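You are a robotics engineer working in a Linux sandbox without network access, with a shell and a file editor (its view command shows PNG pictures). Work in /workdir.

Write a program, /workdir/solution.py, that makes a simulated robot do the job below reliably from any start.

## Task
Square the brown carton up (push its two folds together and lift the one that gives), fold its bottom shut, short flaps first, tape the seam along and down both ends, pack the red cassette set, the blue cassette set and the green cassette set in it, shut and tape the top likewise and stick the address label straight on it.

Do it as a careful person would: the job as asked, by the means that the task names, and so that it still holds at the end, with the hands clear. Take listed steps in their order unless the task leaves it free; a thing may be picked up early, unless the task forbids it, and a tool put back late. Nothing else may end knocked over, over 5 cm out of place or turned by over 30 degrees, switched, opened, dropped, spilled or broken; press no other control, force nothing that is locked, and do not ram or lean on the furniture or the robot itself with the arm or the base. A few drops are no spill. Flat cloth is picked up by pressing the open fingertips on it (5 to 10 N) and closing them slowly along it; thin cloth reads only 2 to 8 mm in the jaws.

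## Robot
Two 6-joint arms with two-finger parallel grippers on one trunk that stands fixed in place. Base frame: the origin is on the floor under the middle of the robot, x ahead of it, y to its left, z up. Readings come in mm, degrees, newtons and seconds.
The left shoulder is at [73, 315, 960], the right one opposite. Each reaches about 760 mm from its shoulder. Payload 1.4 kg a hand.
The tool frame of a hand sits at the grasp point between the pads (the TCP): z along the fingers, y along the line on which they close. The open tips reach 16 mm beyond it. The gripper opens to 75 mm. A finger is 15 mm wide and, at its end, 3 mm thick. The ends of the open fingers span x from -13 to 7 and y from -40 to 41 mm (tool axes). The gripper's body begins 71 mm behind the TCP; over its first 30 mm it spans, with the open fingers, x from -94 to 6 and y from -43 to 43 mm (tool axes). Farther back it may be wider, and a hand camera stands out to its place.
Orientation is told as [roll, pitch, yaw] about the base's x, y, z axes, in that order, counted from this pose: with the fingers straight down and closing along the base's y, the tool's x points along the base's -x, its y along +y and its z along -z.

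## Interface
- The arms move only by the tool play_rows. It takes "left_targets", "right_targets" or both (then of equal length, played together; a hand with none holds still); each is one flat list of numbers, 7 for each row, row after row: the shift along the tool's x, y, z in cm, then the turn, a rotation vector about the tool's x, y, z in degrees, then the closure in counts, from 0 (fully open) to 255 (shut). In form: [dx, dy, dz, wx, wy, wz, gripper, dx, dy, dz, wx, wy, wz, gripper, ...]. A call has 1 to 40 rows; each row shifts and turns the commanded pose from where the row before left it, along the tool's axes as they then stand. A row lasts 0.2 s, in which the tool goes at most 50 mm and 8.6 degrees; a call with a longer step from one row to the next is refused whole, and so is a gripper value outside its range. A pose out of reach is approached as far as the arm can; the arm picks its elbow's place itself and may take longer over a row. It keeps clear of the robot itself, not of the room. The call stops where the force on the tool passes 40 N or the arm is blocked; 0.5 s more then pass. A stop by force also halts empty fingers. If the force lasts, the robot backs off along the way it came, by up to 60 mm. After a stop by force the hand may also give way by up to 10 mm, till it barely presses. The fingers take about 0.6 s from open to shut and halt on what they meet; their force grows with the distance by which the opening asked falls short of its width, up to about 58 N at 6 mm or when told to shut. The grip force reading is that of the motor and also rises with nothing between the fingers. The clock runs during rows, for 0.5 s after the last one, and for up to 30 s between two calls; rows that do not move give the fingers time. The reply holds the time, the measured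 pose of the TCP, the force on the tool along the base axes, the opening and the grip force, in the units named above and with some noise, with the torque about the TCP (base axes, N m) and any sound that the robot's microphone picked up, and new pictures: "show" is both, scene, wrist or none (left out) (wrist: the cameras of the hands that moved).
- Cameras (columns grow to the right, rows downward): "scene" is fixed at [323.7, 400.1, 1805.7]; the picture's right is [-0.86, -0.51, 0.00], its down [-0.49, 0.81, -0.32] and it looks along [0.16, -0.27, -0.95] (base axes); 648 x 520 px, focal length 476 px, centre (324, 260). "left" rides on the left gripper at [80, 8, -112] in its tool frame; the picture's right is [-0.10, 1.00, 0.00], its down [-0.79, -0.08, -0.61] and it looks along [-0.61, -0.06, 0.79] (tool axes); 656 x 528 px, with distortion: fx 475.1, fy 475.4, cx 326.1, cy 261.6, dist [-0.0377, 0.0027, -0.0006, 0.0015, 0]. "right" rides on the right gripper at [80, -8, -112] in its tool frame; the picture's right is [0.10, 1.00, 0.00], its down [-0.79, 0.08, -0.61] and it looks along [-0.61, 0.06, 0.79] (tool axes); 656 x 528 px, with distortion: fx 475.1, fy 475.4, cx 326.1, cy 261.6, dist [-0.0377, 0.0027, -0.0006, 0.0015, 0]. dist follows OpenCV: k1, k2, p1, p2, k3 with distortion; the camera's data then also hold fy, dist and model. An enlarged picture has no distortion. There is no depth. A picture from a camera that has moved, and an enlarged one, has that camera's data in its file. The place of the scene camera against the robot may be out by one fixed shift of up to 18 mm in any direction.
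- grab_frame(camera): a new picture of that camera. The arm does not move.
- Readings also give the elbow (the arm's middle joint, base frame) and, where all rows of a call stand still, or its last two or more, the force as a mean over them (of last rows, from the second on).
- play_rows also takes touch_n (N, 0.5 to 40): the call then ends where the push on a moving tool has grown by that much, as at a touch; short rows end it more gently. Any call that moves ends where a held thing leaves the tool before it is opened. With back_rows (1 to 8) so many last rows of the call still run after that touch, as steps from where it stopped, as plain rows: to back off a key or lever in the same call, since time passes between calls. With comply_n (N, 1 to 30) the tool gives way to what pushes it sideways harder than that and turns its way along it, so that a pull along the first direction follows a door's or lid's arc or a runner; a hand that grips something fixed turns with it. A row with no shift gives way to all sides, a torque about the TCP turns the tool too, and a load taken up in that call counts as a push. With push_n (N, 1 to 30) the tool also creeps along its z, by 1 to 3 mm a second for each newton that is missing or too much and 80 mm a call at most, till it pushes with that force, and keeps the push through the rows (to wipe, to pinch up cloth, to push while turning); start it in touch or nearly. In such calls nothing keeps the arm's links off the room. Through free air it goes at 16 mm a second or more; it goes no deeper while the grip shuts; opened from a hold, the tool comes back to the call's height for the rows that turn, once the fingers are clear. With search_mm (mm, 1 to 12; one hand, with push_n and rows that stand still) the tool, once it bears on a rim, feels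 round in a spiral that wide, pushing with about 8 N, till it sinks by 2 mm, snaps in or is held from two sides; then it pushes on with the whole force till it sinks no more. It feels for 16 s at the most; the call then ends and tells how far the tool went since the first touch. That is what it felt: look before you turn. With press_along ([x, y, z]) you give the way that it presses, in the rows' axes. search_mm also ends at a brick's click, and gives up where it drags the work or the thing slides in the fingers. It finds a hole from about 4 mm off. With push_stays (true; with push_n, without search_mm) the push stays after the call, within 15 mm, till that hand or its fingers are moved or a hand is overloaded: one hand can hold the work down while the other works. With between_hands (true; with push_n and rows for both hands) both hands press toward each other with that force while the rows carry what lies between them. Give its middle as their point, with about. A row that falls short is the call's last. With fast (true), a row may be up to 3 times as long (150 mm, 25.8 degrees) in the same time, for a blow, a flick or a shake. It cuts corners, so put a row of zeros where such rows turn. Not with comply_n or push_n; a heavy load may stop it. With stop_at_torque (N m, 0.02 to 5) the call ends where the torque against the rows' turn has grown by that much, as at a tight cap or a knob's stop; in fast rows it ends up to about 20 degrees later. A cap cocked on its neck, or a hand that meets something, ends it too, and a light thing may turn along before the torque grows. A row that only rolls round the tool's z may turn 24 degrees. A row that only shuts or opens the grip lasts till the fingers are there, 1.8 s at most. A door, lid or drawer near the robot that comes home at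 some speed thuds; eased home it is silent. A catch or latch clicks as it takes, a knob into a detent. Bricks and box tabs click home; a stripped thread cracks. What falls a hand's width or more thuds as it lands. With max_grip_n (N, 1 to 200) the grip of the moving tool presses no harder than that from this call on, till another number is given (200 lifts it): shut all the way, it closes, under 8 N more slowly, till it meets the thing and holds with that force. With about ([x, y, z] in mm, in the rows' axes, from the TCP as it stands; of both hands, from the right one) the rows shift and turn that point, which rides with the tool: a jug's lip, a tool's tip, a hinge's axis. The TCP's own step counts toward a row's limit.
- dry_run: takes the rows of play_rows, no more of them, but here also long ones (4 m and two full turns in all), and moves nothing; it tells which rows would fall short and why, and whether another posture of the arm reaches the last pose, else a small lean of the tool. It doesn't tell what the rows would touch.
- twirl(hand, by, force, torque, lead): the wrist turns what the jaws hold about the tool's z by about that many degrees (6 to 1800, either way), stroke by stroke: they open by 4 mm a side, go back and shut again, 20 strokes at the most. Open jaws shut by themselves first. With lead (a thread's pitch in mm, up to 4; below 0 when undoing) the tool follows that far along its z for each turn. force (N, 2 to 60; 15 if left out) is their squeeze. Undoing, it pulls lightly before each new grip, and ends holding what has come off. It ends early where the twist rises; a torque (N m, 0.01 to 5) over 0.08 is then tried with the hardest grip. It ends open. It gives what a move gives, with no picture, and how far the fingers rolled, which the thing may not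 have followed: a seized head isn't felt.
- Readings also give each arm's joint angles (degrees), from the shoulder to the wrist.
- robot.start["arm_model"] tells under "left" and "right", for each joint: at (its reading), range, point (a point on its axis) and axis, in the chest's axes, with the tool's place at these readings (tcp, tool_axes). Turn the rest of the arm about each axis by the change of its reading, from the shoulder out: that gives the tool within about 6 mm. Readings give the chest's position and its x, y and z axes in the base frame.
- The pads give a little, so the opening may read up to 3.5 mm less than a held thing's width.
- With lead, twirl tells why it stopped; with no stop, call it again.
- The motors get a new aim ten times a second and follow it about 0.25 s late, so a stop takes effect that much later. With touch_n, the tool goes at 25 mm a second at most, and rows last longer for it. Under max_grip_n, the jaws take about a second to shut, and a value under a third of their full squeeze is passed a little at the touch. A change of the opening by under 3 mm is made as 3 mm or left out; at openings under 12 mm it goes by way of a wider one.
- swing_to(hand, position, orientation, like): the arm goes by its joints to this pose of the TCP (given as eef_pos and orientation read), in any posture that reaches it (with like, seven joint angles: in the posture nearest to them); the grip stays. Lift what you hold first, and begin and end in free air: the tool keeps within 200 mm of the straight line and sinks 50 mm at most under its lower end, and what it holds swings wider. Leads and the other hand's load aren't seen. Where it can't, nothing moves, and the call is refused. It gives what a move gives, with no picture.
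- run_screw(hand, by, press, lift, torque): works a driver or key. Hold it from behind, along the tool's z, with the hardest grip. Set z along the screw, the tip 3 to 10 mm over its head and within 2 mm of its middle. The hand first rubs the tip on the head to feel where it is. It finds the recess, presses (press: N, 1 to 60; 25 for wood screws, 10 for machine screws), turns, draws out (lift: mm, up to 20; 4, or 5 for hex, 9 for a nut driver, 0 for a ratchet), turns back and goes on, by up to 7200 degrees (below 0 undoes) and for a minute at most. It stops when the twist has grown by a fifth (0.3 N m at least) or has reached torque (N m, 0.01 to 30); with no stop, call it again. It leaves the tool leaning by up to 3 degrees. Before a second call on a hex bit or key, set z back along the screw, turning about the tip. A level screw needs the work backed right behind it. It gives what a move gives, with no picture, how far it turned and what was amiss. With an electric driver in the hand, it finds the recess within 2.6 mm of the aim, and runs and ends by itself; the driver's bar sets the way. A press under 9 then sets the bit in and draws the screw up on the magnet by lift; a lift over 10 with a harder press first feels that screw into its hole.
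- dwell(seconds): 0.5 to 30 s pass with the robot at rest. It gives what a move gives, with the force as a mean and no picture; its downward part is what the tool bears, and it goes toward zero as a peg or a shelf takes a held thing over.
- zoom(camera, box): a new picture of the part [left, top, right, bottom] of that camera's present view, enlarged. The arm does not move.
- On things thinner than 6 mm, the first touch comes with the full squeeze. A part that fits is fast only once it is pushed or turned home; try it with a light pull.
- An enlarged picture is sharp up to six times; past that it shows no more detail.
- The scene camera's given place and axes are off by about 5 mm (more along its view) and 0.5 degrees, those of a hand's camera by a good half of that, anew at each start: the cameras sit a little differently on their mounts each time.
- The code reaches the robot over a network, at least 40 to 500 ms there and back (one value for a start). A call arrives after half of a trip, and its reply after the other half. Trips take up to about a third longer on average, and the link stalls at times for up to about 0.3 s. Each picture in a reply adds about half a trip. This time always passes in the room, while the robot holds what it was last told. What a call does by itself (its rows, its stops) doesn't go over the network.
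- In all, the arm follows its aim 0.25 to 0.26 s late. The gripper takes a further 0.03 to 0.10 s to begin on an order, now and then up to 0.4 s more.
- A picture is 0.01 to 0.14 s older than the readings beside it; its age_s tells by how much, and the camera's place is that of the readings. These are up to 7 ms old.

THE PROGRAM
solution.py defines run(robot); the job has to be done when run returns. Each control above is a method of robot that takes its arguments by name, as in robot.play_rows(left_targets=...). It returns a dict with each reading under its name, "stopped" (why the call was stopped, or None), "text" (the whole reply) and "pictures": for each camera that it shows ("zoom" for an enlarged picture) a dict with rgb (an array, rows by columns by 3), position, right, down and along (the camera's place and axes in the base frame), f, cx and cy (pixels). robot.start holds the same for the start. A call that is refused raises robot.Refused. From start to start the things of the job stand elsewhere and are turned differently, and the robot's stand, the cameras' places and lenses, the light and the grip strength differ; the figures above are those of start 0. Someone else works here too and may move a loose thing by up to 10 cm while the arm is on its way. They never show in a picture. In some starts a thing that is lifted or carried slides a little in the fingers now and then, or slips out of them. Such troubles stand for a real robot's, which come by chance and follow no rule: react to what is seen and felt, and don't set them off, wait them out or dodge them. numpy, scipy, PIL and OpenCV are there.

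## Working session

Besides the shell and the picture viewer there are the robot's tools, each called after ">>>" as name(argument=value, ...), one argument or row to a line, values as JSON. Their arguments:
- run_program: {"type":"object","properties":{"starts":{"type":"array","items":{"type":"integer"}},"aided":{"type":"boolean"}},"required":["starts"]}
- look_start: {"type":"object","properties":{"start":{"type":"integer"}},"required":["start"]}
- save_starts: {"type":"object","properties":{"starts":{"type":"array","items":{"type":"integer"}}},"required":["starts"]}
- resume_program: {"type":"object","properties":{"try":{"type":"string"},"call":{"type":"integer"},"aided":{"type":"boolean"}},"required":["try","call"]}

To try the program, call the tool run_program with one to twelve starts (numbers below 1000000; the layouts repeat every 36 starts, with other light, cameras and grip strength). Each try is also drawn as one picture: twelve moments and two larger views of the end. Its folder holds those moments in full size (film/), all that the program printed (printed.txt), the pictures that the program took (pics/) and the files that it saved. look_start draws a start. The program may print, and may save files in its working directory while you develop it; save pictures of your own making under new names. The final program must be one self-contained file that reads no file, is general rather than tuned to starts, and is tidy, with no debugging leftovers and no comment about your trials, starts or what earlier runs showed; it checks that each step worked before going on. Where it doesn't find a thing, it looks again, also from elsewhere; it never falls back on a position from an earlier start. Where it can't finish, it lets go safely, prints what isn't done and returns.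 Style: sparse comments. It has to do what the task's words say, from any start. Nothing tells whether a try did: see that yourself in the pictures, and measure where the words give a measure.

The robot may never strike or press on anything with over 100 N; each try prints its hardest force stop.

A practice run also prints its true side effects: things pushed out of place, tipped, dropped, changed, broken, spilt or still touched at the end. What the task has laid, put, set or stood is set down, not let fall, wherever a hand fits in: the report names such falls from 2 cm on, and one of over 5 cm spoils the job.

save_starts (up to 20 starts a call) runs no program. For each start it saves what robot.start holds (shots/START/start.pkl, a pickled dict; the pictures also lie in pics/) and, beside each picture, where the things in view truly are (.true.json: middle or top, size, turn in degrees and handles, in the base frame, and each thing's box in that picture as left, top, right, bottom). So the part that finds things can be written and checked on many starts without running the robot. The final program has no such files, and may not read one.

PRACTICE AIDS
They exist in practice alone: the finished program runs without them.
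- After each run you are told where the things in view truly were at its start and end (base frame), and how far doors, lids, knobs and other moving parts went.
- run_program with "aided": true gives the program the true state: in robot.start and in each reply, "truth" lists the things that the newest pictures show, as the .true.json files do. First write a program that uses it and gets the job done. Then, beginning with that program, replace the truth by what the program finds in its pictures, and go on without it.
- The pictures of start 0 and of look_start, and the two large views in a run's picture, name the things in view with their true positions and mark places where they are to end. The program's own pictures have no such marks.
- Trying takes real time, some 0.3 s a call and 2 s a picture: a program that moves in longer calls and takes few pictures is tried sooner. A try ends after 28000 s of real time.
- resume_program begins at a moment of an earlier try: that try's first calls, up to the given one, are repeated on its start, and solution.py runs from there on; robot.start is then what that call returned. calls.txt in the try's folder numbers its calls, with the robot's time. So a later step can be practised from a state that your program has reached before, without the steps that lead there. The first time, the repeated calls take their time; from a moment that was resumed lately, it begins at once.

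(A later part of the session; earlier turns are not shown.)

```bash
cd /workdir; cat src/kin.py src/space.py src/cam.py src/calib.py src/box.py
```

```text
import itertools
import re

import cv2
import numpy as np
from scipy import linalg, ndimage, sparse
from scipy.optimize import least_squares
from scipy.spatial.transform import Rotation as Rot

X, Y, Z = np.eye(3)
SIDES = ('left', 'right')
OTHER = {'left': 'right', 'right': 'left'}
SIGN = {'left': -1.0, 'right': 1.0}
DOWN = np.diag([-1.0, 1.0, -1.0])
AHEAD = np.array([[0, 0, 1.0], [0, 1, 0], [-1, 0, 0]])
LIMITS = np.array([[-148, 173], [-88, 118], [2, 175], [-88, 88], [2, 178], [-118, 118]], float)
UPPER, FORE, FORE_ANGLE = 264.0, np.hypot(245, 60), np.arctan2(60, 245)
TIP = np.array([0, 0, 16.0])
TABLE = 740.0
STIFFNESS = np.array([360, 400, 400, 14, 13.5, 14])
FLEX = np.array([0, 0.12, 0, 0.42, 0.7, 0.5])
HAND_WEIGHT = 9.0 * Z, np.array([-30, 0, -100.0])
READ_FOOT = {side: np.array([60, -300 * SIGN[side], 960]) for side in SIDES}
FOOT_AXES = Rot.from_euler('y', -0.55, degrees=True).as_matrix()
# The survey corrects these: where each arm's foot truly is, and the error of each joint's reading.
FOOT = dict(READ_FOOT)
ZERO = {side: np.zeros(6) for side in SIDES}


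def vec(*v):
    return np.array(v, float)


def norm(v):
    return np.linalg.norm(v, axis=-1)


def unit(v):
    return np.asarray(v, float) / norm(v)[..., None]


def sin(deg):
    return np.sin(np.radians(deg))


def cos(deg):
    return np.cos(np.radians(deg))


def heading(deg):
    return vec(cos(deg), sin(deg), 0)


def bearing(v):
    return np.degrees(np.arctan2(v[1], v[0]))


def wrap(deg, period=360.0):
    return (deg + period / 2) % period - period / 2


def rot(axis, deg):
    """Rotation matrix, or a stack of them for an array of angles."""
    k = np.cross(np.eye(3), unit(axis))
    deg = np.asarray(deg, float)[..., None, None]
    return np.eye(3) + sin(deg) * k + (1 - cos(deg)) * (k @ k)


def rotvec(R):
    return np.degrees(Rot.from_matrix(R).as_rotvec())


def from_rotvec(w):
    return Rot.from_rotvec(np.radians(w)).as_matrix()


def from_rpy(rpy):
    return Rot.from_euler('xyz', rpy, degrees=True).as_matrix() @ DOWN


def frame(z, y):
    """Tool axes with the fingers along z, closing as nearly as can be along y."""
    z = unit(z)
    y = unit(y - z * (z @ y))
    return np.column_stack([np.cross(y, z), y, z])


def forward(side, q):
    """TCP, tool axes and the (origin, axes) of upper arm, forearm and wrist, for one or many postures."""
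    s, q = SIGN[side], np.moveaxis(np.asarray(q, float), -1, 0)
    R0 = FOOT_AXES @ rot(Z, s * q[0])
    shoulder = FOOT[side] + R0 @ vec(20, 0, 0)
    R1 = R0 @ rot(Y, q[1])
    elbow = shoulder + R1 @ vec(0, 0, UPPER)
    R2 = R1 @ rot(Y, q[2] - 90)
    wrist = elbow + R2 @ vec(245, 0, 60)
    R3 = R2 @ rot(Y, q[3])
    R5 = R3 @ rot(Z, -s * (q[4] - 90)) @ rot(X, s * q[5])
    tcp = wrist + R3 @ vec(74, 0, 0) + R5 @ vec(166.3, 0, -44)
    return tcp, R5 @ AHEAD, ((shoulder, R1), (elbow, R2), (wrist, R3))


def inverse(side, p, R):
    """Joint angles for one or many poses, and the degrees left to the nearest limit."""
    s = SIGN[side]
    x, y, z = np.moveaxis((p - R @ vec(44, 0, 166.3) - FOOT[side]) @ FOOT_AXES, -1, 0)
    azimuth = np.degrees(np.arctan2(y, x))
    M = rot(Z, -azimuth) @ FOOT_AXES.T @ R @ AHEAD.T
    pitch = wrap(np.degrees(np.arctan2(-M[..., 2, 0], M[..., 0, 0])) - 60) + 60
    yaw = np.degrees(np.arcsin(np.clip(M[..., 1, 0], -1, 1)))
    M = rot(Z, -yaw) @ rot(Y, -pitch) @ M
    roll = np.degrees(np.arctan2(M[..., 2, 1], M[..., 1, 1]))
    r, h = np.hypot(x, y) - 20 - 74 * cos(pitch), z + 74 * sin(pitch)
    d = np.hypot(r, h)
    bend = np.arccos(np.clip((d * d - UPPER ** 2 - FORE ** 2) / (2 * UPPER * FORE), -1, 1))
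    lean = np.degrees(np.arctan2(r, h) - np.arctan2(FORE * np.sin(bend), UPPER + FORE * np.cos(bend)))
    elbow = np.degrees(bend + FORE_ANGLE)
    q = np.stack([s * azimuth, lean, elbow, pitch - lean - elbow + 90, 90 - s * yaw, s * roll], -1)
    room = np.minimum(q - ZERO[side] - LIMITS[:, 0], LIMITS[:, 1] + ZERO[side] - q).min(-1)
    return q, np.minimum(room, (UPPER + FORE - d) / 2)


def read_joints(side, p, R):
    """The joints' readings that go with a pose as the robot tells it."""
    return inverse(side, FOOT[side] + FOOT_AXES @ (p - READ_FOOT[side]), FOOT_AXES @ R)[0]


def read_pose(side, q):
    """The pose that the robot tells for these readings of its joints."""
    p, R, _ = forward(side, q)
    return READ_FOOT[side] + (p - FOOT[side]) @ FOOT_AXES, FOOT_AXES.T @ R


def jacobian(side, q):
    """Shift in mm and turn in degrees of the tool for each degree of each joint."""
    p, R, _ = forward(side, np.vstack([q, q + 0.01 * np.eye(6)]))
    return np.hstack([p[1:] - p[0], rotvec(R[1:] @ R[0].T)]).T / 0.01


def torques(side, q, force, at):
    """The joints' torques with which the tool's point at pushes with force."""
    return jacobian(side, q).T @ np.concatenate([np.degrees(force), np.cross(forward(side, q)[1] @ at, force)]) / 1000


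def yielding(side, q, force, at):
    """By how many degrees the soft joints give way under that push."""
    return np.degrees(torques(side, q, force, at) / STIFFNESS)


def droop(side, q, weight=None):
    """What weight bends the joints by beyond their readings."""
    return -FLEX * sum(torques(side, q, *w) for w in (HAND_WEIGHT, weight) if w is not None)


def braced(side, p, R, force, at=TIP):
    """The pose to ask for so that the soft joints hold the tool at (p, R) while its point at pushes with force."""
    q = inverse(side, p, R)[0]
    return forward(side, q + yielding(side, q, force, at))[:2]
# Balls (x, y, z, radius) that cover the arm's links, the hand and one finger.
LINK_BALLS = (
    np.array([(0, 0, z, 42) for z in (70, 135, 200, 264)], float),
    np.array([(x, 0, 60, r) for x, r in ((40, 40), (90, 34), (140, 32), (190, 34), (245, 44))], float),
    np.array([(40, 0, 0, 34), (74, 0, 38, 34), (74, 0, 62, 32)], float))
HAND_BALLS = np.array([(x, y, -78, 14) for x in (-83, -57, -31, -5) for y in (-31, 0, 31)]
                      + [(-85, 0, -102, 14), (-44, 0, -112, 30), (-44, 0, -140, 30), (-44, 0, -168, 34)]
                      + [(x, 0, -126, 9) for x in (5, 25, 45, 65)] + [(88, 0, -123, 21)], float)
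FINGER_BALLS = np.array([(1, 1, 12, 4), (2, 2, -3, 4), (-16, 2, -3, 4), (0, 5, -25, 6), (-16, 5, -25, 6),
                         (-34, 5, -25, 6), (-3, 10, -50, 10), (-27, 10, -50, 10), (-52, 10, -50, 10),
                         (-84, 10, -61, 10)], float)
FINGER_HULL = np.array([(6, 1.5, 14, 1), (-5, 1.5, 14, 1)] + [(x, y, -70, 1) for x in (6, -94) for y in (0, 22)], float)


class Block:
    """A box with its middle, its axes and its full size."""

    def __init__(self, middle, axes, size):
        self.middle, self.size = np.array(middle, float), np.array(size, float)
        self.axes = rot(Z, axes) if np.isscalar(axes) else axes

    def distance(self, points):
        d = np.abs((points - self.middle) @ self.axes) - self.size / 2
        return norm(np.maximum(d, 0)) + np.minimum(d.max(-1), 0)


def place_balls(balls, p, R):
    centres = p[..., None, :] + balls[:, :3] @ np.swapaxes(R, -1, -2)
    return np.concatenate([centres, np.broadcast_to(balls[:, 3:], centres.shape[:-1] + (1,))], -1)


def arm_balls(side, q, width, load=None, tips=True):
    """Balls round the arm in postures q; without tips the finger ends are left out."""
    p, R, links = forward(side, q)
    finger = FINGER_BALLS[0 if tips else 3:] + vec(0, width / 2, 0, 0)
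    hand = [HAND_BALLS, finger, finger * vec(1, -1, 1, 1)] + ([] if load is None else [load])
    parts = [place_balls(b, *link) for b, link in zip(LINK_BALLS, links)]
    return np.concatenate(parts + [place_balls(np.concatenate(hand), p, R)], -2)


def arm_solids(side, q, width, load=None):
    """Groups of balls whose hulls cover the arm, for what it hides from a camera."""
    p, R, links = forward(side, q)
    finger = FINGER_HULL + vec(0, width / 2, 0, 0)
    hand = [HAND_BALLS[:13], HAND_BALLS[13:16], HAND_BALLS[16:], finger, finger * vec(1, -1, 1, 1)] + ([] if load is None else [load])
    return [place_balls(b, *link) for b, link in zip(LINK_BALLS, links)] + [place_balls(b, p, R) for b in hand]


def outline(block, spacing=20.0):
    """Points round a block at its middle height, as balls without size."""
    corners = block.size[:2] / 2 * np.array([(1, 1), (-1, 1), (-1, -1), (1, -1), (1, 1)])
    rim = np.concatenate([np.linspace(p, q, int(norm(q - p) / spacing) + 1, False) for p, q in zip(corners, corners[1:])])
    return np.pad(block.middle + rim @ block.axes[:, :2].T, ((0, 0), (0, 1)))


def gap(balls, blocks):
    """The least distance between the balls and the blocks."""
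    least = np.full(balls.shape[:-2], 1e3)
    for block in blocks:
        least = np.minimum(least, (block.distance(balls[..., :3]) - balls[..., 3]).min(-1))
    return least


def gap_between(a, b):
    """The least distance between two arms; the robot wants more room round the links than round the hands."""
    ra, rb = (c[..., 3] + 9 * (np.arange(c.shape[-2]) < 12) for c in (a, b))
    return (norm(a[..., :, None, :3] - b[..., None, :, :3]) - ra[..., :, None] - rb[..., None, :]).min((-1, -2))


TABLE_TOP = Block((600, 0, TABLE - 50), 0, (1200, 2400, 100))
ROBOT_BODY = [Block((0, 0, 870), 0, (330, 900, 50)), Block((0, 0, 1200), 0, (70, 70, 700)),
              Block((0, 0, 1620), 0, (260, 420, 220))]


def hand(azimuth, tilt, roll=0.0):
    """Tool axes: fingers lean from straight down toward azimuth, then the hand rolls about them."""
    return rot(Z, azimuth) @ rot(Y, -np.asarray(tilt, float)) @ DOWN @ rot(Z, roll)


def hands(azimuths, tilts, rolls):
    return hand(*np.array(list(itertools.product(azimuths, tilts, rolls)), float).T)


def easel(foot, yaw, width=425.0):
    """The leaning leaflet and its stand; foot is the middle of its lower edge, which runs along yaw."""
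    back = np.cross(heading(yaw), Z)
    back *= np.sign(back[0])
    axes = frame(Z * cos(30) + back * sin(30), back)
    return Block(vec(*foot[:2], TABLE) + axes @ vec(0, 60, 140), axes, (width, 125, 325))
# Hue, half its width, least and most saturation, least and most brightness, all against the table's grey.
COLOURS = {'red': (-8, 17, 0.25, 9, -2.2, 9), 'green': (-143, 25, 0.2, 9, -1.8, 9), 'blue': (120, 25, 0.25, 9, -1.6, 9),
           'card': (-58, 13, 0.22, 0.75, -1.4, 9), 'tape': (-66, 12, 0.68, 9, -1.7, 9),
           'dark': (0, 999, -9, 0.35, -9, -0.7), 'paper': (0, 999, -9, 0.2, -0.3, 9)}


def within(x, low, high, soft):
    return np.clip(np.minimum(x - low, high - x) / soft + 0.5, 0, 1)


class View:
    """A picture without distortion and the camera that took it."""

    def __init__(self, picture, source):
        self.source, self.rgb = source, np.ascontiguousarray(picture['rgb'])
        self.K = np.array([[picture['f'], 0, picture['cx'] - 0.5],
                           [0, picture.get('fy', picture['f']), picture['cy'] - 0.5], [0, 0, 1]])
        if picture.get('dist') is not None:
            self.rgb = cv2.undistort(self.rgb, self.K, np.array(picture['dist'], float))
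        self.p = np.array(picture['position'], float)
        self.R = Rot.from_matrix(np.column_stack([picture[k] for k in ('right', 'down', 'along')])).as_matrix()

    def reset(self, white):
        self.free = np.pad(np.ones(np.subtract(self.rgb.shape[:2], 8), np.float32), 4)
        self.white, self.masks = white, {}

    def project(self, points):
        d = (np.asarray(points, float) - self.p) @ self.R
        return d[..., :2] / np.maximum(d[..., 2:], 1e-3) * self.K.diagonal()[:2] + self.K[:2, 2]

    def rays(self, pixels):
        xy = (np.asarray(pixels, float) - self.K[:2, 2]) / self.K.diagonal()[:2]
        return np.concatenate([xy, np.ones_like(xy[..., :1])], -1) @ self.R.T

    def sample(self, image, points):
        """The image's values at a grid of points in space; zero outside the picture."""
        return cv2.remap(image, np.clip(self.project(points), -9, 9999).astype(np.float32), None, cv2.INTER_LINEAR)

    def hide(self, balls):
        """Marks the part of the picture that a solid round these balls covers."""
        balls = balls[(balls[:, :3] - self.p) @ self.R[:, 2] > balls[:, 3] / 2 + 8]
        if len(balls):
            ring = rot(Z, np.arange(0, 360, 30)) @ X @ self.R.T
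            pixels = self.project(balls[:, None, :3] + ring * (balls[:, 3:, None] * 1.1 + 2)).reshape(-1, 2)
            cv2.fillConvexPoly(self.free, cv2.convexHull(np.clip(pixels, -2e4, 2e4).astype(np.int32)), 0)

    def tones(self):
        return np.log((cv2.GaussianBlur(self.rgb.astype(np.float32), (0, 0), 0.8) + 8) / (self.white + 8).astype(np.float32))

    def mask(self, colour):
        """How well each pixel has that colour, from 0 to 1."""
        if colour not in self.masks:
            r, g, b = np.moveaxis(self.tones(), -1, 0)
            hue, width, pale, rich, dim, bright = COLOURS[colour]
            self.masks[colour] = (within(wrap(np.degrees(np.arctan2(b - g, r - g)) - hue), -width, width, 8)
                                  * within(np.hypot(r - g, b - g), pale, rich, 0.12) * within(g, dim, bright, 0.3))
        return self.masks[colour]
def features(view):
    """Rays in the camera's axes, pixels and descriptors of the marks on bright things."""
    grey = cv2.cvtColor(view.rgb, cv2.COLOR_RGB2GRAY)
    bright = ndimage.maximum_filter(grey, 9) > 0.55 * np.percentile(grey, 97)
    keys, codes = cv2.SIFT_create(1500, contrastThreshold=0.02).detectAndCompute(grey, bright.astype(np.uint8))
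    pixels = np.array([k.pt for k in keys]).reshape(-1, 2) - 0.25
    codes = np.sqrt(codes / codes.sum(1, keepdims=True)) if keys else np.zeros((0, 128))
    return unit(view.rays(pixels)) @ view.R, pixels, codes


def matches(a, b, marks_a, marks_b):
    """Index pairs of the marks on one flat thing that views a and b share."""
    (rays_a, pixels_a, codes_a), (rays_b, pixels_b, codes_b) = marks_a, marks_b
    if min(len(codes_a), len(codes_b)) < 15 or norm(a.p - b.p) < 30:
        return np.zeros((0, 2), int)
    apart = np.sqrt(np.maximum(2 - 2 * codes_a @ codes_b.T, 0))
    i, j, nearest = np.arange(len(apart)), apart.argmin(1), np.partition(apart, 1, 1)
    wa, wb = rays_a @ a.R.T, rays_b[j] @ b.R.T
    skew = np.abs(np.cross(wa, wb) @ (b.p - a.p)) / np.maximum(*(norm(np.cross(w, b.p - a.p)) for w in (wa, wb)))
    keep = (nearest[:, 0] < 0.8 * nearest[:, 1]) & (apart.argmin(0)[j] == i) & (skew < 0.2) & (norm(pixels_a - pixels_b[j]) > 4)
    pairs = np.column_stack([i, j])[keep]
    if len(pairs) >= 15:
        pairs = pairs[cv2.findHomography(pixels_a[pairs[:, 0]], pixels_b[pairs[:, 1]], cv2.RANSAC, 1.5)[1].ravel() > 0]
    return pairs if len(pairs) >= 12 else pairs[:0]


def tracks(views, cameras, least=3):
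    """For each mark that several cameras saw, its ray from each of them, or zeros."""
    marks = [features(v) for v in views]
    first = np.cumsum([0] + [len(m[0]) for m in marks])
    links = np.concatenate([matches(views[i], views[j], marks[i], marks[j]) + first[[i, j]]
                            for i, j in itertools.combinations(range(len(views)), 2)])
    graph = sparse.coo_matrix((np.ones(len(links)), links.T), (first[-1], first[-1]))
    count, track = sparse.csgraph.connected_components(graph, directed=False)
    rays = np.zeros((count, max(cameras) + 1, 3))
    rays[track, np.repeat(cameras, np.diff(first))] = np.concatenate([m[0] for m in marks])
    return rays[rays.any(-1).sum(1) >= least]


def intersect(p, R, rays, trust):
    """The points where the tracks' rays meet, and the projections across those rays."""
    w = (R @ rays[..., None])[..., 0]
    across = np.eye(3) - w[..., None] * w[..., None, :]
    weighted = trust[..., None, None] * across
    spread = np.linalg.inv(weighted.sum(1) + 1e-9 * np.eye(3))
    return (spread @ (weighted @ p[..., None]).sum(1))[..., 0], spread, w, across


def adjust(place, sigma, rays):
    """Bundle adjustment: the values, each within its sigma, for which the cameras place(values) agree."""
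    seen = rays.any(-1)
    values, trust = np.zeros(len(sigma)), seen * 1.0
    for scale in np.r_[np.geomspace(60, 0.6, 14), 0.6, 0.6] / 475:
        p, R = place(values)
        for _ in range(2):
            points = intersect(p, R, rays, trust)[0]
            depth = np.maximum(norm(points[:, None] - p), 100)
            miss = norm((points[:, None] - p) / depth[..., None] - (R @ rays[..., None])[..., 0])
            trust = seen / (1 + (miss / scale) ** 2) ** 2 / (depth * max(scale / 8, 0.4 / 475)) ** 2
        points, spread, w, across = intersect(p, R, rays, trust)
        J = np.concatenate([-across, np.radians(depth)[..., None, None] * np.cross(np.eye(3), w[..., None, :])], -1)
        weighted = trust[..., None, None] * np.swapaxes(J, -1, -2)
        slope = (weighted @ (points[:, None] - p)[..., None]).sum(0).ravel()
        coupled = weighted.reshape(len(rays), -1, 3)
        H = linalg.block_diag(*(weighted @ J).sum(0)) - np.tensordot(coupled @ spread, coupled, ([0, 2], [0, 2]))
        moved = (place(values + 1e-3 * step) for step in np.diag(sigma))
        G = np.array([np.hstack([q - p, rotvec(Q @ np.swapaxes(R, 1, 2))]).ravel() / 1e-3 for q, Q in moved])
        values = values - sigma * np.linalg.solve(G @ H @ G.T + np.eye(len(sigma)), G @ slope + values / sigma)
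    return values, points, seen & (miss < 1 / 475)


def calibrate(scenes, views):
    """Finds the errors of the joints, the feet and the cameras' mounts from marks seen in many postures.

    Returns them by camera, the marks' places and how many marks each camera had a share in."""
    rays = tracks(scenes + views, [0] * len(scenes) + list(range(1, len(views) + 1)))
    groups = {s: [i for i, v in enumerate(views) if v.source == s] for s in SIDES}
    q, offsets, turns = (np.array(x) for x in zip(*[(v.arms[v.source][0], *v.mount) for v in views]))

    def place(values):
        p, R = np.zeros((len(views) + 1, 3)), np.zeros((len(views) + 1, 3, 3))
        p[0], R[0] = scenes[0].mount[0] + values[:3], scenes[0].mount[1] @ from_rotvec(values[3:6])
        for (side, group), e in zip(groups.items(), values[6:36].reshape(2, 15)):
            tcp, axes, _ = forward(side, q[group] + e[6:12])
            own = values[36:].reshape(-1, 6)[group]
            p[1:][group] = tcp + e[12:] + (axes @ (offsets[group] + e[:3])[..., None])[..., 0] + own[:, :3]
            R[1:][group] = axes @ turns[group] @ from_rotvec(e[3:6] + own[:, 3:])
        return p, R

    arm = np.repeat((2.5, 0.3, 0.5, 2.5, 5), 3)
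    sigma = np.r_[np.repeat((10, 0.5), 3), arm, arm, np.tile(np.repeat((0.8, 0.12), 3), len(views))]
    values, points, used = adjust(place, sigma, rays)
    errors = dict(zip(('scene', *SIDES), np.split(values[:36], (6, 21))))
    return errors, points[used.sum(1) >= 3], used.sum(0)


def rough_middle(views, guess):
    """Where the marks that stand high over the table lie, as far as uncorrected cameras tell."""
    rays = tracks(views, range(len(views)), 2)
    points = intersect(np.array([v.p for v in views]), np.array([v.R for v in views]), rays, rays.any(-1) * 1.0)[0]
    points = points[(np.abs(points - guess) < (300, 500, 170)).all(1)]
    return vec(*np.percentile(points, (15, 85), 0).mean(0)[:2], guess[2]) if len(points) > 20 else guess
LENGTH, WIDTH, DEPTH, FLAP = 200.0, 140.0, 96.0, 72.0
SHORT, LONG = [(0, 1), (0, -1)], [(1, 1), (1, -1)]
FLAPS = SHORT + LONG
CASSETTE = vec(112, 37, 72)


class Carton:
    """The carton: its middle, its axes (along its length, across it, out of the end being worked on),
    the angle between its walls and the angles by which the flaps of that end and of the other are folded in."""

    def __init__(self, middle, axes, shear=90.0, folds=(0, 0, 0, 0), under=(0, 0, 0, 0)):
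        self.middle, self.shear = np.array(middle, float), shear
        self.axes = rot(Z, axes) if np.isscalar(axes) else axes
        self.folds, self.under = np.array(folds, float), np.array(under, float)

    def but(self, **changes):
        return Carton(**{**vars(self), **changes})

    def at(self, *local):
        return self.middle + self.axes @ vec(*local)

    def wall(self, flap):
        """The middle of a wall (axis, sign) and its outward normal."""
        (axis, sign), c, s = flap, cos(self.shear), sin(self.shear)
        out = self.axes @ (Y if axis else vec(s, -c, 0)) * sign
        return self.at(*(vec(c, s, 0) * WIDTH if axis else X * LENGTH) * sign / 2) + 2 * out, out

    def flap_axes(self, flap, angle, end=1):
        """Outward, along the crease and toward the free edge, for a flap folded in by angle."""
        out, up = self.wall(flap)[1], self.axes[:, 2] * end
        crease = np.cross(up, out)
        return rot(crease, -np.asarray(angle, float)) @ np.column_stack([out, crease, up])

    def on_flap(self, flap, angle, radius, along=0.0, off=0.0, end=1):
        hinge = self.wall(flap)[0] + self.axes[:, 2] * (44, 48)[flap[0]] * end
        local = np.stack(np.broadcast_arrays(off, along, radius), -1)[..., None]
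        return hinge + (self.flap_axes(flap, angle, end) @ local)[..., 0]

    def flap(self, flap, angle=None, end=1):
        angle = (self.folds if end > 0 else self.under)[FLAPS.index(flap)] if angle is None else angle
        middle = self.on_flap(flap, angle, FLAP / 2, end=end)
        return Block(middle[..., None, :] if np.ndim(angle) else middle, self.flap_axes(flap, angle, end), (3, (134, 196)[flap[0]], FLAP))

    def walls(self):
        return [Block(self.wall(f)[0], self.flap_axes(f, 0), ((3, WIDTH, 88), (3, LENGTH, DEPTH))[f[0]]) for f in FLAPS]

    def plates(self):
        return self.walls() + [self.flap(f, end=end) for end in (1, -1) for f in FLAPS]

    def body(self, flaps=True):
        """A block round the carton, with or without the flaps of the end being worked on."""
        above, below = (FLAP * max(cos(f.min()), 0.03) for f in (self.folds if flaps else vec(90), self.under))
        size = LENGTH + 8 + WIDTH * abs(cos(self.shear)), WIDTH * sin(self.shear) + 8, DEPTH + above + below
        return Block(self.at(0, 0, (above - below) / 2), self.axes, size)


def lying(x, y, yaw, shear=2.0, lift=0.0):
    """The carton on its front wall, whose middle is at (x, y), with its bottom as the end being worked on."""
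    u = heading(yaw)
    middle = vec(x, y, TABLE + lift + 3.7 + WIDTH / 2 * sin(shear)) + u * WIDTH / 2 * cos(shear)
    return Carton(middle, np.column_stack([u, Z, np.cross(u, Z)]), shear)


def cassette(x, y, yaw, lift=0.0):
    return Block((x, y, TABLE + lift + CASSETTE[2] / 2), yaw, CASSETTE)
```

```bash
cd /workdir; cat src/see.py src/find.py src/eyes.py
```

```text
def first_hit(eye, points, blocks, shrink=0.0):
    """How far along the way from the eye to each point the first block lies, as a fraction."""
    first = np.full(points.shape[:-1], np.inf)
    for block in blocks:
        half = np.maximum(block.size / 2 - shrink, 0.01)
        start, way = (eye - block.middle) @ block.axes, (points - eye) @ block.axes + 1e-9
        a, b = (-half - start) / way, (half - start) / way
        enter = np.minimum(a, b).max(-1)
        first = np.minimum(first, np.where((enter < np.maximum(a, b).min(-1)) & (enter > 0), enter, np.inf))
    return first


def edge_samples(blocks, spacing):
    """Points along the blocks' edges: the block, the edge's axis and the place in units of the block's size."""
    rows = []
    for (b, block), axis in itertools.product(enumerate(blocks), range(3)):
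        count = int(block.size[axis] / spacing)
        corners = itertools.product((-0.5, 0.5) if block.size[0] > 5 else (0,), (-0.5, 0.5))
        for t, corner in itertools.product(range(count), corners):
            rows.append((b, axis, *np.insert(corner, axis, (t + 0.5) / count - 0.5)))
    rows = np.array(rows)
    return rows[:, 0].astype(int), rows[:, 1].astype(int), rows[:, 2:]


def edge_points(blocks, samples):
    which, axis, place = samples
    middles, axes, sizes = (np.array([getattr(b, k) for b in blocks])[which] for k in ('middle', 'axes', 'size'))
    return middles + (axes @ (place * sizes)[..., None])[..., 0], axes[np.arange(len(which)), :, axis]


def facing(block, eye):
    """Of a thin plate, whose rims look dark, only the face that is turned to the eye."""
    if block.size[0] > 5:
        return block
    normal = block.axes[:, 0] * np.sign((eye - block.middle) @ block.axes[:, 0])
    return Block(block.middle + normal * block.size[0] / 2, block.axes, block.size * vec(0, 1, 1))


def edge_evidence(view, blocks, samples, colour, others, offsets):
    """For the edge points in sight: their indices, normals, whether they are on the outline, and how much
    the picture looks like their edge at each offset along the normal."""
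    blocks = [facing(b, view.p) for b in blocks]
    points, ways = edge_points(blocks, samples)
    sight = points - view.p
    seen = (first_hit(view.p, points, blocks + others, 0.6) > 1) & (np.abs((unit(sight) * ways).sum(-1)) < 0.95)
    seen = np.flatnonzero(seen & (view.sample(view.free, points[None])[0] > 0.9))
    if not len(seen):
        return seen, np.zeros((0, 3)), np.zeros(0, bool), np.zeros((0, len(offsets)))
    points, normals = points[seen], unit(np.cross(sight, ways)[seen])
    pixel = norm(sight[seen])[:, None, None] / view.K[0, 0] * normals[:, None]
    line = points[:, None] + offsets[:, None] * normals[:, None]
    tones = view.tones()
    step = sum(view.sample(tones, line + pixel + ways[seen, None] * t) - view.sample(tones, line - pixel + ways[seen, None] * t)
               for t in (-1.5, 0, 1.5)) / 3
    strength = norm(step) + 2 * norm(step - step.mean(-1, keepdims=True))
    body = [np.isfinite(first_hit(view.p, points + s * vec(1.5, 7)[:, None, None] * normals, blocks)).any(0)[:, None] for s in (-1, 1)]
    shown = [view.sample(view.mask(colour), line + s * 2.5 * pixel) for s in (-1, 1)]
    gate = np.prod([np.where(b, m, 1 - 0.6 * m) for b, m in zip(body, shown)], 0) * np.where(body[0] & body[1], 0.6, 1)
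    return seen, normals, (body[0] ^ body[1])[:, 0], strength / (strength + 0.3) * gate * view.sample(view.free, line)


def fit(shape, guess, sigma, views, colour, others=(), spacing=7.0):
    """The values near guess for which the edges of the blocks shape(values) lie on edges in the views.

    Also returns the share of the outline that the pictures bear out and the length of it in sight."""
    guess, sigma, random = np.array(guess, float), np.array(sigma, float), np.random.default_rng(0)
    samples, values = edge_samples(shape(guess), spacing), guess
    for spread in (1, 0.5, 0.2, 0.06):
        blocks = shape(values)
        points = edge_points(blocks, samples)[0]
        moves = np.array([edge_points(shape(values + 0.01 * s), samples)[0] - points for s in np.diag(sigma)]) * 100
        reach = 2 + 2 * spread * np.percentile(norm(norm(moves).T), 90)
        offsets = np.linspace(-reach, reach, 101)
        parts = [edge_evidence(v, blocks, samples, colour, list(others), offsets) for v in views]
        seen, normals, outline, evidence = map(np.concatenate, zip(*parts))
        if outline.sum() < 5:
            return guess, 0.0, 0.0
        slopes, rows = (moves[:, seen] * normals).sum(-1) * 50 / reach, np.arange(len(seen))
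        best, scatter = np.zeros(len(guess)), np.full(len(guess), float(spread))
        for width in (9, 7, 5, 3, 2, 1):
            smooth = ndimage.uniform_filter1d(ndimage.maximum_filter1d(evidence, width), width + 1 - width % 2)
            trials = best + scatter * random.normal(size=(300, len(guess)))
            score = smooth[rows, np.clip(np.rint(trials @ slopes).astype(int) + 50, 0, 100)].sum(1)
            elite = trials[np.argsort(norm(trials + (values - guess) / sigma) ** 2 * 0.5 - score)[:20]]
            best, scatter = elite.mean(0), elite.std(0) * 1.2 + 0.03 * spread
        values = values + best * sigma
    found = ndimage.maximum_filter1d(evidence, int(150 / reach) | 1)[rows, np.clip(np.rint(best @ slopes).astype(int) + 50, 0, 100)]
    return values, (found[outline] > 0.3).mean(), outline.sum() * spacing


CELL = 5.0
GROUND = np.stack(np.meshgrid(np.arange(150, 880, CELL), np.arange(-850, 800, CELL), [TABLE], indexing='ij'), -1)[:, :, 0]


def plan_of(views, colour, height, others=()):
    """For each cell of the table, how well the views agree on that colour at that height; nan where none sees it."""
    points, total, count = GROUND + Z * height, 0, 0
    for view in views:
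        free = (view.sample(view.free, points) > 0.9) & (first_hit(view.p, points, others) > 1)
        total, count = total + free * view.sample(view.mask(colour), points), count + free
    return total / np.where(count, count, np.nan)


def patch(yaw, size, offset=(0, 0), rim=15.0):
    """A template for plans: a rectangle against its surround."""
    half = np.ceil((norm(vec(*size)) / 2 + norm(vec(*offset)) + rim) / CELL)
    cells = np.stack(np.meshgrid(*[np.arange(-half, half + 1) * CELL] * 2, indexing='ij'), -1) @ rot(Z, yaw)[:2, :2]
    beyond = (np.abs(cells - offset) - np.divide(size, 2)).max(-1)
    inner, outer = beyond < 0, (beyond > 0) & (beyond < rim)
    return inner / inner.sum() - 0.7 * outer / outer.sum()


def locate(layers, period=180, count=3, least=0.2):
    """The few (x, y, yaw) at which the layers, each a plan with a patch's size and offset, match best."""
    yaws, found = np.arange(0, period, 5), []
    scores = np.array([sum(cv2.filter2D(np.nan_to_num(plan, nan=0.15), -1, patch(yaw, *form)) for plan, *form in layers) for yaw in yaws])
    while len(found) < count and scores.max() > least * len(layers):
        k, i, j = np.unravel_index(np.argmax(scores), scores.shape)
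        found.append(vec(*GROUND[i, j, :2], wrap(yaws[k])))
        scores[np.abs(wrap(yaws - yaws[k], period)) < 30, max(i - 3, 0):i + 4, max(j - 3, 0):j + 4] = 0
    return found


def best_fit(shape, guesses, *details, least=0.55):
    """Of the fits from several guesses, the values that the pictures bear out best; None if they bear out none."""
    values, best = None, least
    for guess in guesses:
        found, support, _ = fit(shape, guess, *details)
        if support > best:
            values, best = found, support
        if best > 0.85:
            break
    SUPPORT[0] = best * 100
    return values
LABEL = vec(76, 114)


def gun_parts(x, y, yaw):
    """The handle and the roll of the gun as it lies on its side."""
    at = lambda *local: vec(x, y, TABLE) + rot(Z, yaw) @ vec(*local)
    return [Block(at(-89.5, -20, 29), yaw, (130, 24, 32)), Block(at(35, 8, 29), yaw, (80, 80, 50))]


def label_sheet(x, y, yaw, height=75.0):
    return Block((x, y, TABLE + height), rot(Z, yaw) @ np.column_stack([Z, X, Y]), (0.2, *LABEL))


def find_table(views):
    """The table's near edge and its left and right ends."""
    grey = np.nan_to_num(plan_of(views, 'paper', 0)) > 0.5
    xs, ys = GROUND[:, 0, 0], GROUND[0, :, 1]
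    near = np.argmax(grey[:, np.abs(ys) < 450].mean(1) > 0.25)
    ends = ys[ndimage.binary_opening(grey[near + 10:near + 70].mean(0) > 0.5, np.ones(15))]
    return xs[near] - CELL / 2, ends.max(), ends.min()


def inside(table, points, margin=(0, 0)):
    """How far the points lie within the table's edges, less a margin at its near edge and at its ends."""
    near, left, right = table
    return np.minimum(points[..., 0] - near - margin[0], np.minimum(left - points[..., 1], points[..., 1] - right) - margin[1])


def find_leaflet(marks):
    marks = marks[(marks[:, 2] > TABLE + 85) & (marks[:, 0] > 540) & (np.abs(marks[:, 1]) < 600)]
    if len(marks) < 30:
        raise Trouble('the leaflet is not to be seen')
    feet = marks[:, :2] - np.outer(marks[:, 2] - TABLE, (0.577, 0))
    line = least_squares(lambda k: k[0] + k[1] * feet[:, 1] - feet[:, 0], (np.median(feet[:, 0]), 0), loss='cauchy', f_scale=4).x
    y = np.percentile(marks[np.abs(line[0] + line[1] * feet[:, 1] - feet[:, 0]) < 8, 1], (1, 99)).mean() - 18
    return easel((line[0] + line[1] * y, y), bearing((line[1], 1)), 470)


def find_flat(views, others=()):
    """The flat carton's (x, y, yaw) and how far it seems to lie over the table."""
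    shape = lambda k: lying(*k[:3], lift=k[3]).plates()
    guesses = [(*(p[:2] - 70 * heading(p[2])[:2]), p[2], 0) for p in locate([(plan_of(views, 'card', 10, others), (340, 240))], count=2)]
    values = best_fit(shape, guesses, (7, 7, 2, 6), views, 'card', others, 12)
    if values is None:
        return None
    middle = vec(*values[:2], TABLE + values[3] + 11) + 70 * heading(values[2])

    def slots(yaw):
        lines = middle + np.array(list(itertools.product((-105, -85, -65, 65, 85, 105), range(-40, -19), (0,))))[:, (1, 0, 2)] @ rot(Z, yaw).T
        tones, free = (np.concatenate([v.sample(image(v), lines.reshape(6, -1, 3)) for v in views])
                       for image in (lambda v: v.tones()[..., 1], lambda v: v.free))
        return np.mean((np.median(tones, 1) - tones.min(1))[free.min(1) > 0.9].tolist() or 0.2)

    yaw = wrap(max((values[2], values[2] + 180), key=slots))
    return best_fit(shape, [(*(middle - 70 * heading(yaw))[:2], yaw, values[3])], (2, 2, 1, 3), views, 'card', others, 12)


def elsewhere(views, box, others):
    """Where on the table an opened carton in that state may be."""
    body = box.body()
    level, top = np.flatnonzero(np.abs(body.axes[2]) < 0.5), 2 * (body.middle[2] - TABLE)
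    for place in locate([(plan_of(views, 'card', share * top, others), body.size[level]) for share in (0.1, 0.4, 0.7)], count=2):
        R = rot(Z, wrap(place[2] - bearing(body.axes[:, level[0]]), 180))
        yield box.but(middle=vec(*place[:2], body.middle[2]) + R @ (box.middle - body.middle), axes=R @ box.axes)


def find_gun(views, others=()):
    guesses = locate([(plan_of(views, 'red', 57, others), (62, 62), (35, 8)), (plan_of(views, 'red', 42, others), (130, 24), (-90, -20)),
                      (plan_of(views, 'tape', 53, others), (100, 100), (35, 8))], 360, 1, 0.3)
    return best_fit(lambda k: gun_parts(*k)[:1], guesses, (4, 4, 3), views, 'red', [*others, *(gun_parts(*g)[1] for g in guesses)], 4, least=0.4)


def find_label(views, table, others=()):
    """The label as it lies on its feeder."""
    dark = plan_of(views, 'dark', 72, others) * (inside(table, GROUND, (10, 70)) > 0), (120, 118), (0, 26)
    light = ndimage.grey_closing(np.nan_to_num(plan_of(views, 'paper', 75, others)), 3), LABEL
    guesses = [g for g in locate([dark, dark, light], 360, 8) if abs(wrap(g[2] + 90)) < 75]
    return best_fit(lambda k: [label_sheet(*k)], guesses, (6, 6, 4), views, 'paper', others, 4)


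def find_cassette(views, colour, others=(), masked=()):
    """A cassette set that stands on its long edge."""
    clear = np.all([b.distance(GROUND + Z * 30) > 0 for b in [TABLE_TOP, *masked]], 0)
    guesses = locate([(plan_of(views, colour, height, others) * clear, CASSETTE[:2]) for height in (70, 45)])
    return best_fit(lambda k: [cassette(*k)], [(*g, 0) for g in guesses], (8, 8, 5, 3), views, colour, others, 6)
def looking(side, target, azimuth, dip, distance, roll):
    """The hand's poses for which its camera, sighting that way, has the target in the free part of its picture."""
    s = -SIGN[side]
    mount = Rot.from_matrix(np.column_stack([vec(-0.1 * s, 1, 0), vec(-0.79, -0.08 * s, -0.61), vec(-0.61, -0.06 * s, 0.79)]))
    sight = rot(Z, azimuth) @ rot(Y, dip) @ np.column_stack([Y, Z, X])
    R = sight @ rot(Z, roll) @ rot(X, -12) @ mount.as_matrix().T
    return target - sight[..., 2] * distance[..., None] - R @ vec(80, 8 * s, -112), R


class Eyes:
    """Takes pictures and puts their cameras where they truly are."""

    def __init__(self, arms):
        self.a, self.robot = arms, arms.robot
        self.error = {source: np.zeros(6) for source in ('scene', *SIDES)}
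        self.white = dict.fromkeys(self.error, vec(150, 145, 130))
        self.whole = self.scene()

    def view(self, source, picture):
        view, a = View(picture, source), self.a
        p, R = (np.zeros(3), np.eye(3)) if source == 'scene' else a.told(source)
        view.mount = (view.p - p) @ R, R.T @ view.R
        view.arms = {s: (a.joints(s) - ZERO[s], a.opening(s), a.load[s]) for s in SIDES}
        return self.place(view)

    def place(self, view):
        error, source = self.error[view.source], view.source
        p, R = (np.zeros(3), np.eye(3)) if source == 'scene' else forward(source, view.arms[source][0] + ZERO[source])[:2]
        view.p, view.R = p + R @ (view.mount[0] + error[:3]), R @ view.mount[1] @ from_rotvec(error[3:])
        view.reset(self.white[source])
        for side, (q, width, load) in view.arms.items():
            for i, balls in enumerate(arm_solids(side, q + ZERO[side], width, load)):
                if side != source or i not in (1, 2, 4, 5):
                    view.hide(balls)
        return view

    def hand(self, side):
        self.a.reply = self.robot.dwell(seconds=0.5)
        return self.view(side, self.robot.grab_frame(camera=side)['pictures'][side])

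    def scene(self, middle=None, size=420.0):
        """The fixed camera's picture, enlarged round middle."""
        if middle is None:
            return self.view('scene', self.robot.grab_frame(camera='scene')['pictures']['scene'])
        whole = self.whole
        full = vec(*whole.rgb.shape[1::-1])
        half = full / 2 * np.clip(size * whole.K[0, 0] / norm(middle - whole.p) / full[1], 1 / 6, 0.99)
        centre = np.clip(whole.project(middle), half, full - half)
        box = [int(v) for v in (*(centre - half), *(centre + half))]
        return self.view('scene', self.robot.zoom(camera='scene', box=box)['pictures']['zoom'])

    def aim(self, side, target, blocks, azimuth, dip, distance, roll=0.0):
        """Brings a hand's camera to bear on the target, as nearly that way as the arm can."""
        a, noise = self.a, self.a.random.normal(size=(500, 4)) * np.linspace(0, 1.6, 500)[:, None]
        values = vec(azimuth, dip, distance, roll) + noise * (25, 12, 0.08 * distance, 60)
        p, R = looking(side, target, *values.T)
        good = np.flatnonzero(a.score(side, p[:, None], R[:, None], a.width(side), blocks, load=a.load[side]) > 11)
        sight = Block((self.whole.p + target) / 2, frame(target - self.whole.p, X), (150, 150, norm(target - self.whole.p)))
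        hides = gap(arm_balls(side, inverse(side, p[good], R[good])[0], 0), [sight]) < 0
        for i in good[np.argsort(norm(noise[good]) + 0.8 * hides)][:4]:
            try:
                a.travel(side, p[i], R[i], blocks)
                return
            except Trouble:
                continue

    def look(self, side, *sight, **options):
        self.aim(side, *sight, **options)
        return self.hand(side)

    def survey(self):
        """Looks at the leaflet and the table from many postures and corrects the models of arms and cameras.

        Returns the views of the table and the marks that were seen."""
        a, views, tables, middle = self.a, [], [], vec(780, -50, 890)
        room = [Block((600, 0, TABLE), 0, (1200, 2400, 190)), easel((570, 0), 90, 1200)]
        for side in SIDES:
            a.park(side, room)
        self.whole = self.scene()
        scenes = [self.whole] + [self.scene(vec(450, y, TABLE), 480) for y in (-380, 0, 380)]
        for rolls in ((-25, 25), (-130, -95, -60, -20, 20, 60, 95, 130), (-110, -40, 40, 110), (-80, 0, 80)):
            for side in SIDES:
                s = SIGN[side]
                for roll in rolls:
                    azimuth, dip, distance = a.random.uniform((-5, 8, 330), (50, 50, 560))
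                    views.append(self.look(side, middle, room, azimuth * s, dip, distance, roll))
                for x, y, azimuth in ((340, 40, 45), (520, 130, 20), (520, 480, -15), (330, 380, -10)) if len(rolls) == 8 else ():
                    tables.append(self.look(side, vec(x, -y * s, TABLE), room, azimuth * s, 72, 600))
                a.park(side, room)
            if len(rolls) == 2:
                middle = rough_middle(views, middle)
                scenes.append(self.scene(middle, 520))
                continue
            errors, marks, shares = calibrate(scenes, views + tables)
            if all(sum(n >= 15 for v, n in zip(views + tables, shares[1:]) if v.source == s) >= 8 for s in SIDES):
                break
        for source, error in errors.items():
            self.error[source] = error[:6]
        for side in SIDES:
            ZERO[side], FOOT[side] = errors[side][6:12], FOOT[side] + errors[side][12:]
        self.balance([self.place(v) for v in scenes + tables])
        a.resume()
        return [self.place(v) for v in scenes + tables], marks

    def balance(self, views):
        """Takes each camera's white from the grey table."""
        points = GROUND[40:86:3, 80:250:3]
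        for source in self.white:
            seen = np.concatenate([v.sample(v.rgb, points)[v.sample(v.free, points) > 0.9] for v in views if v.source == source])
            self.white[source] = np.median(seen[seen.min(1) > 0.75 * np.percentile(seen.min(1), 85)], 0)

    def shift(self, d, views):
        """Moves the origin of the whole model."""
        for side in SIDES:
            FOOT[side] = FOOT[side] + d
        self.error['scene'][:3] += d
        self.a.resume()
        for view in views:
            self.place(view)
```

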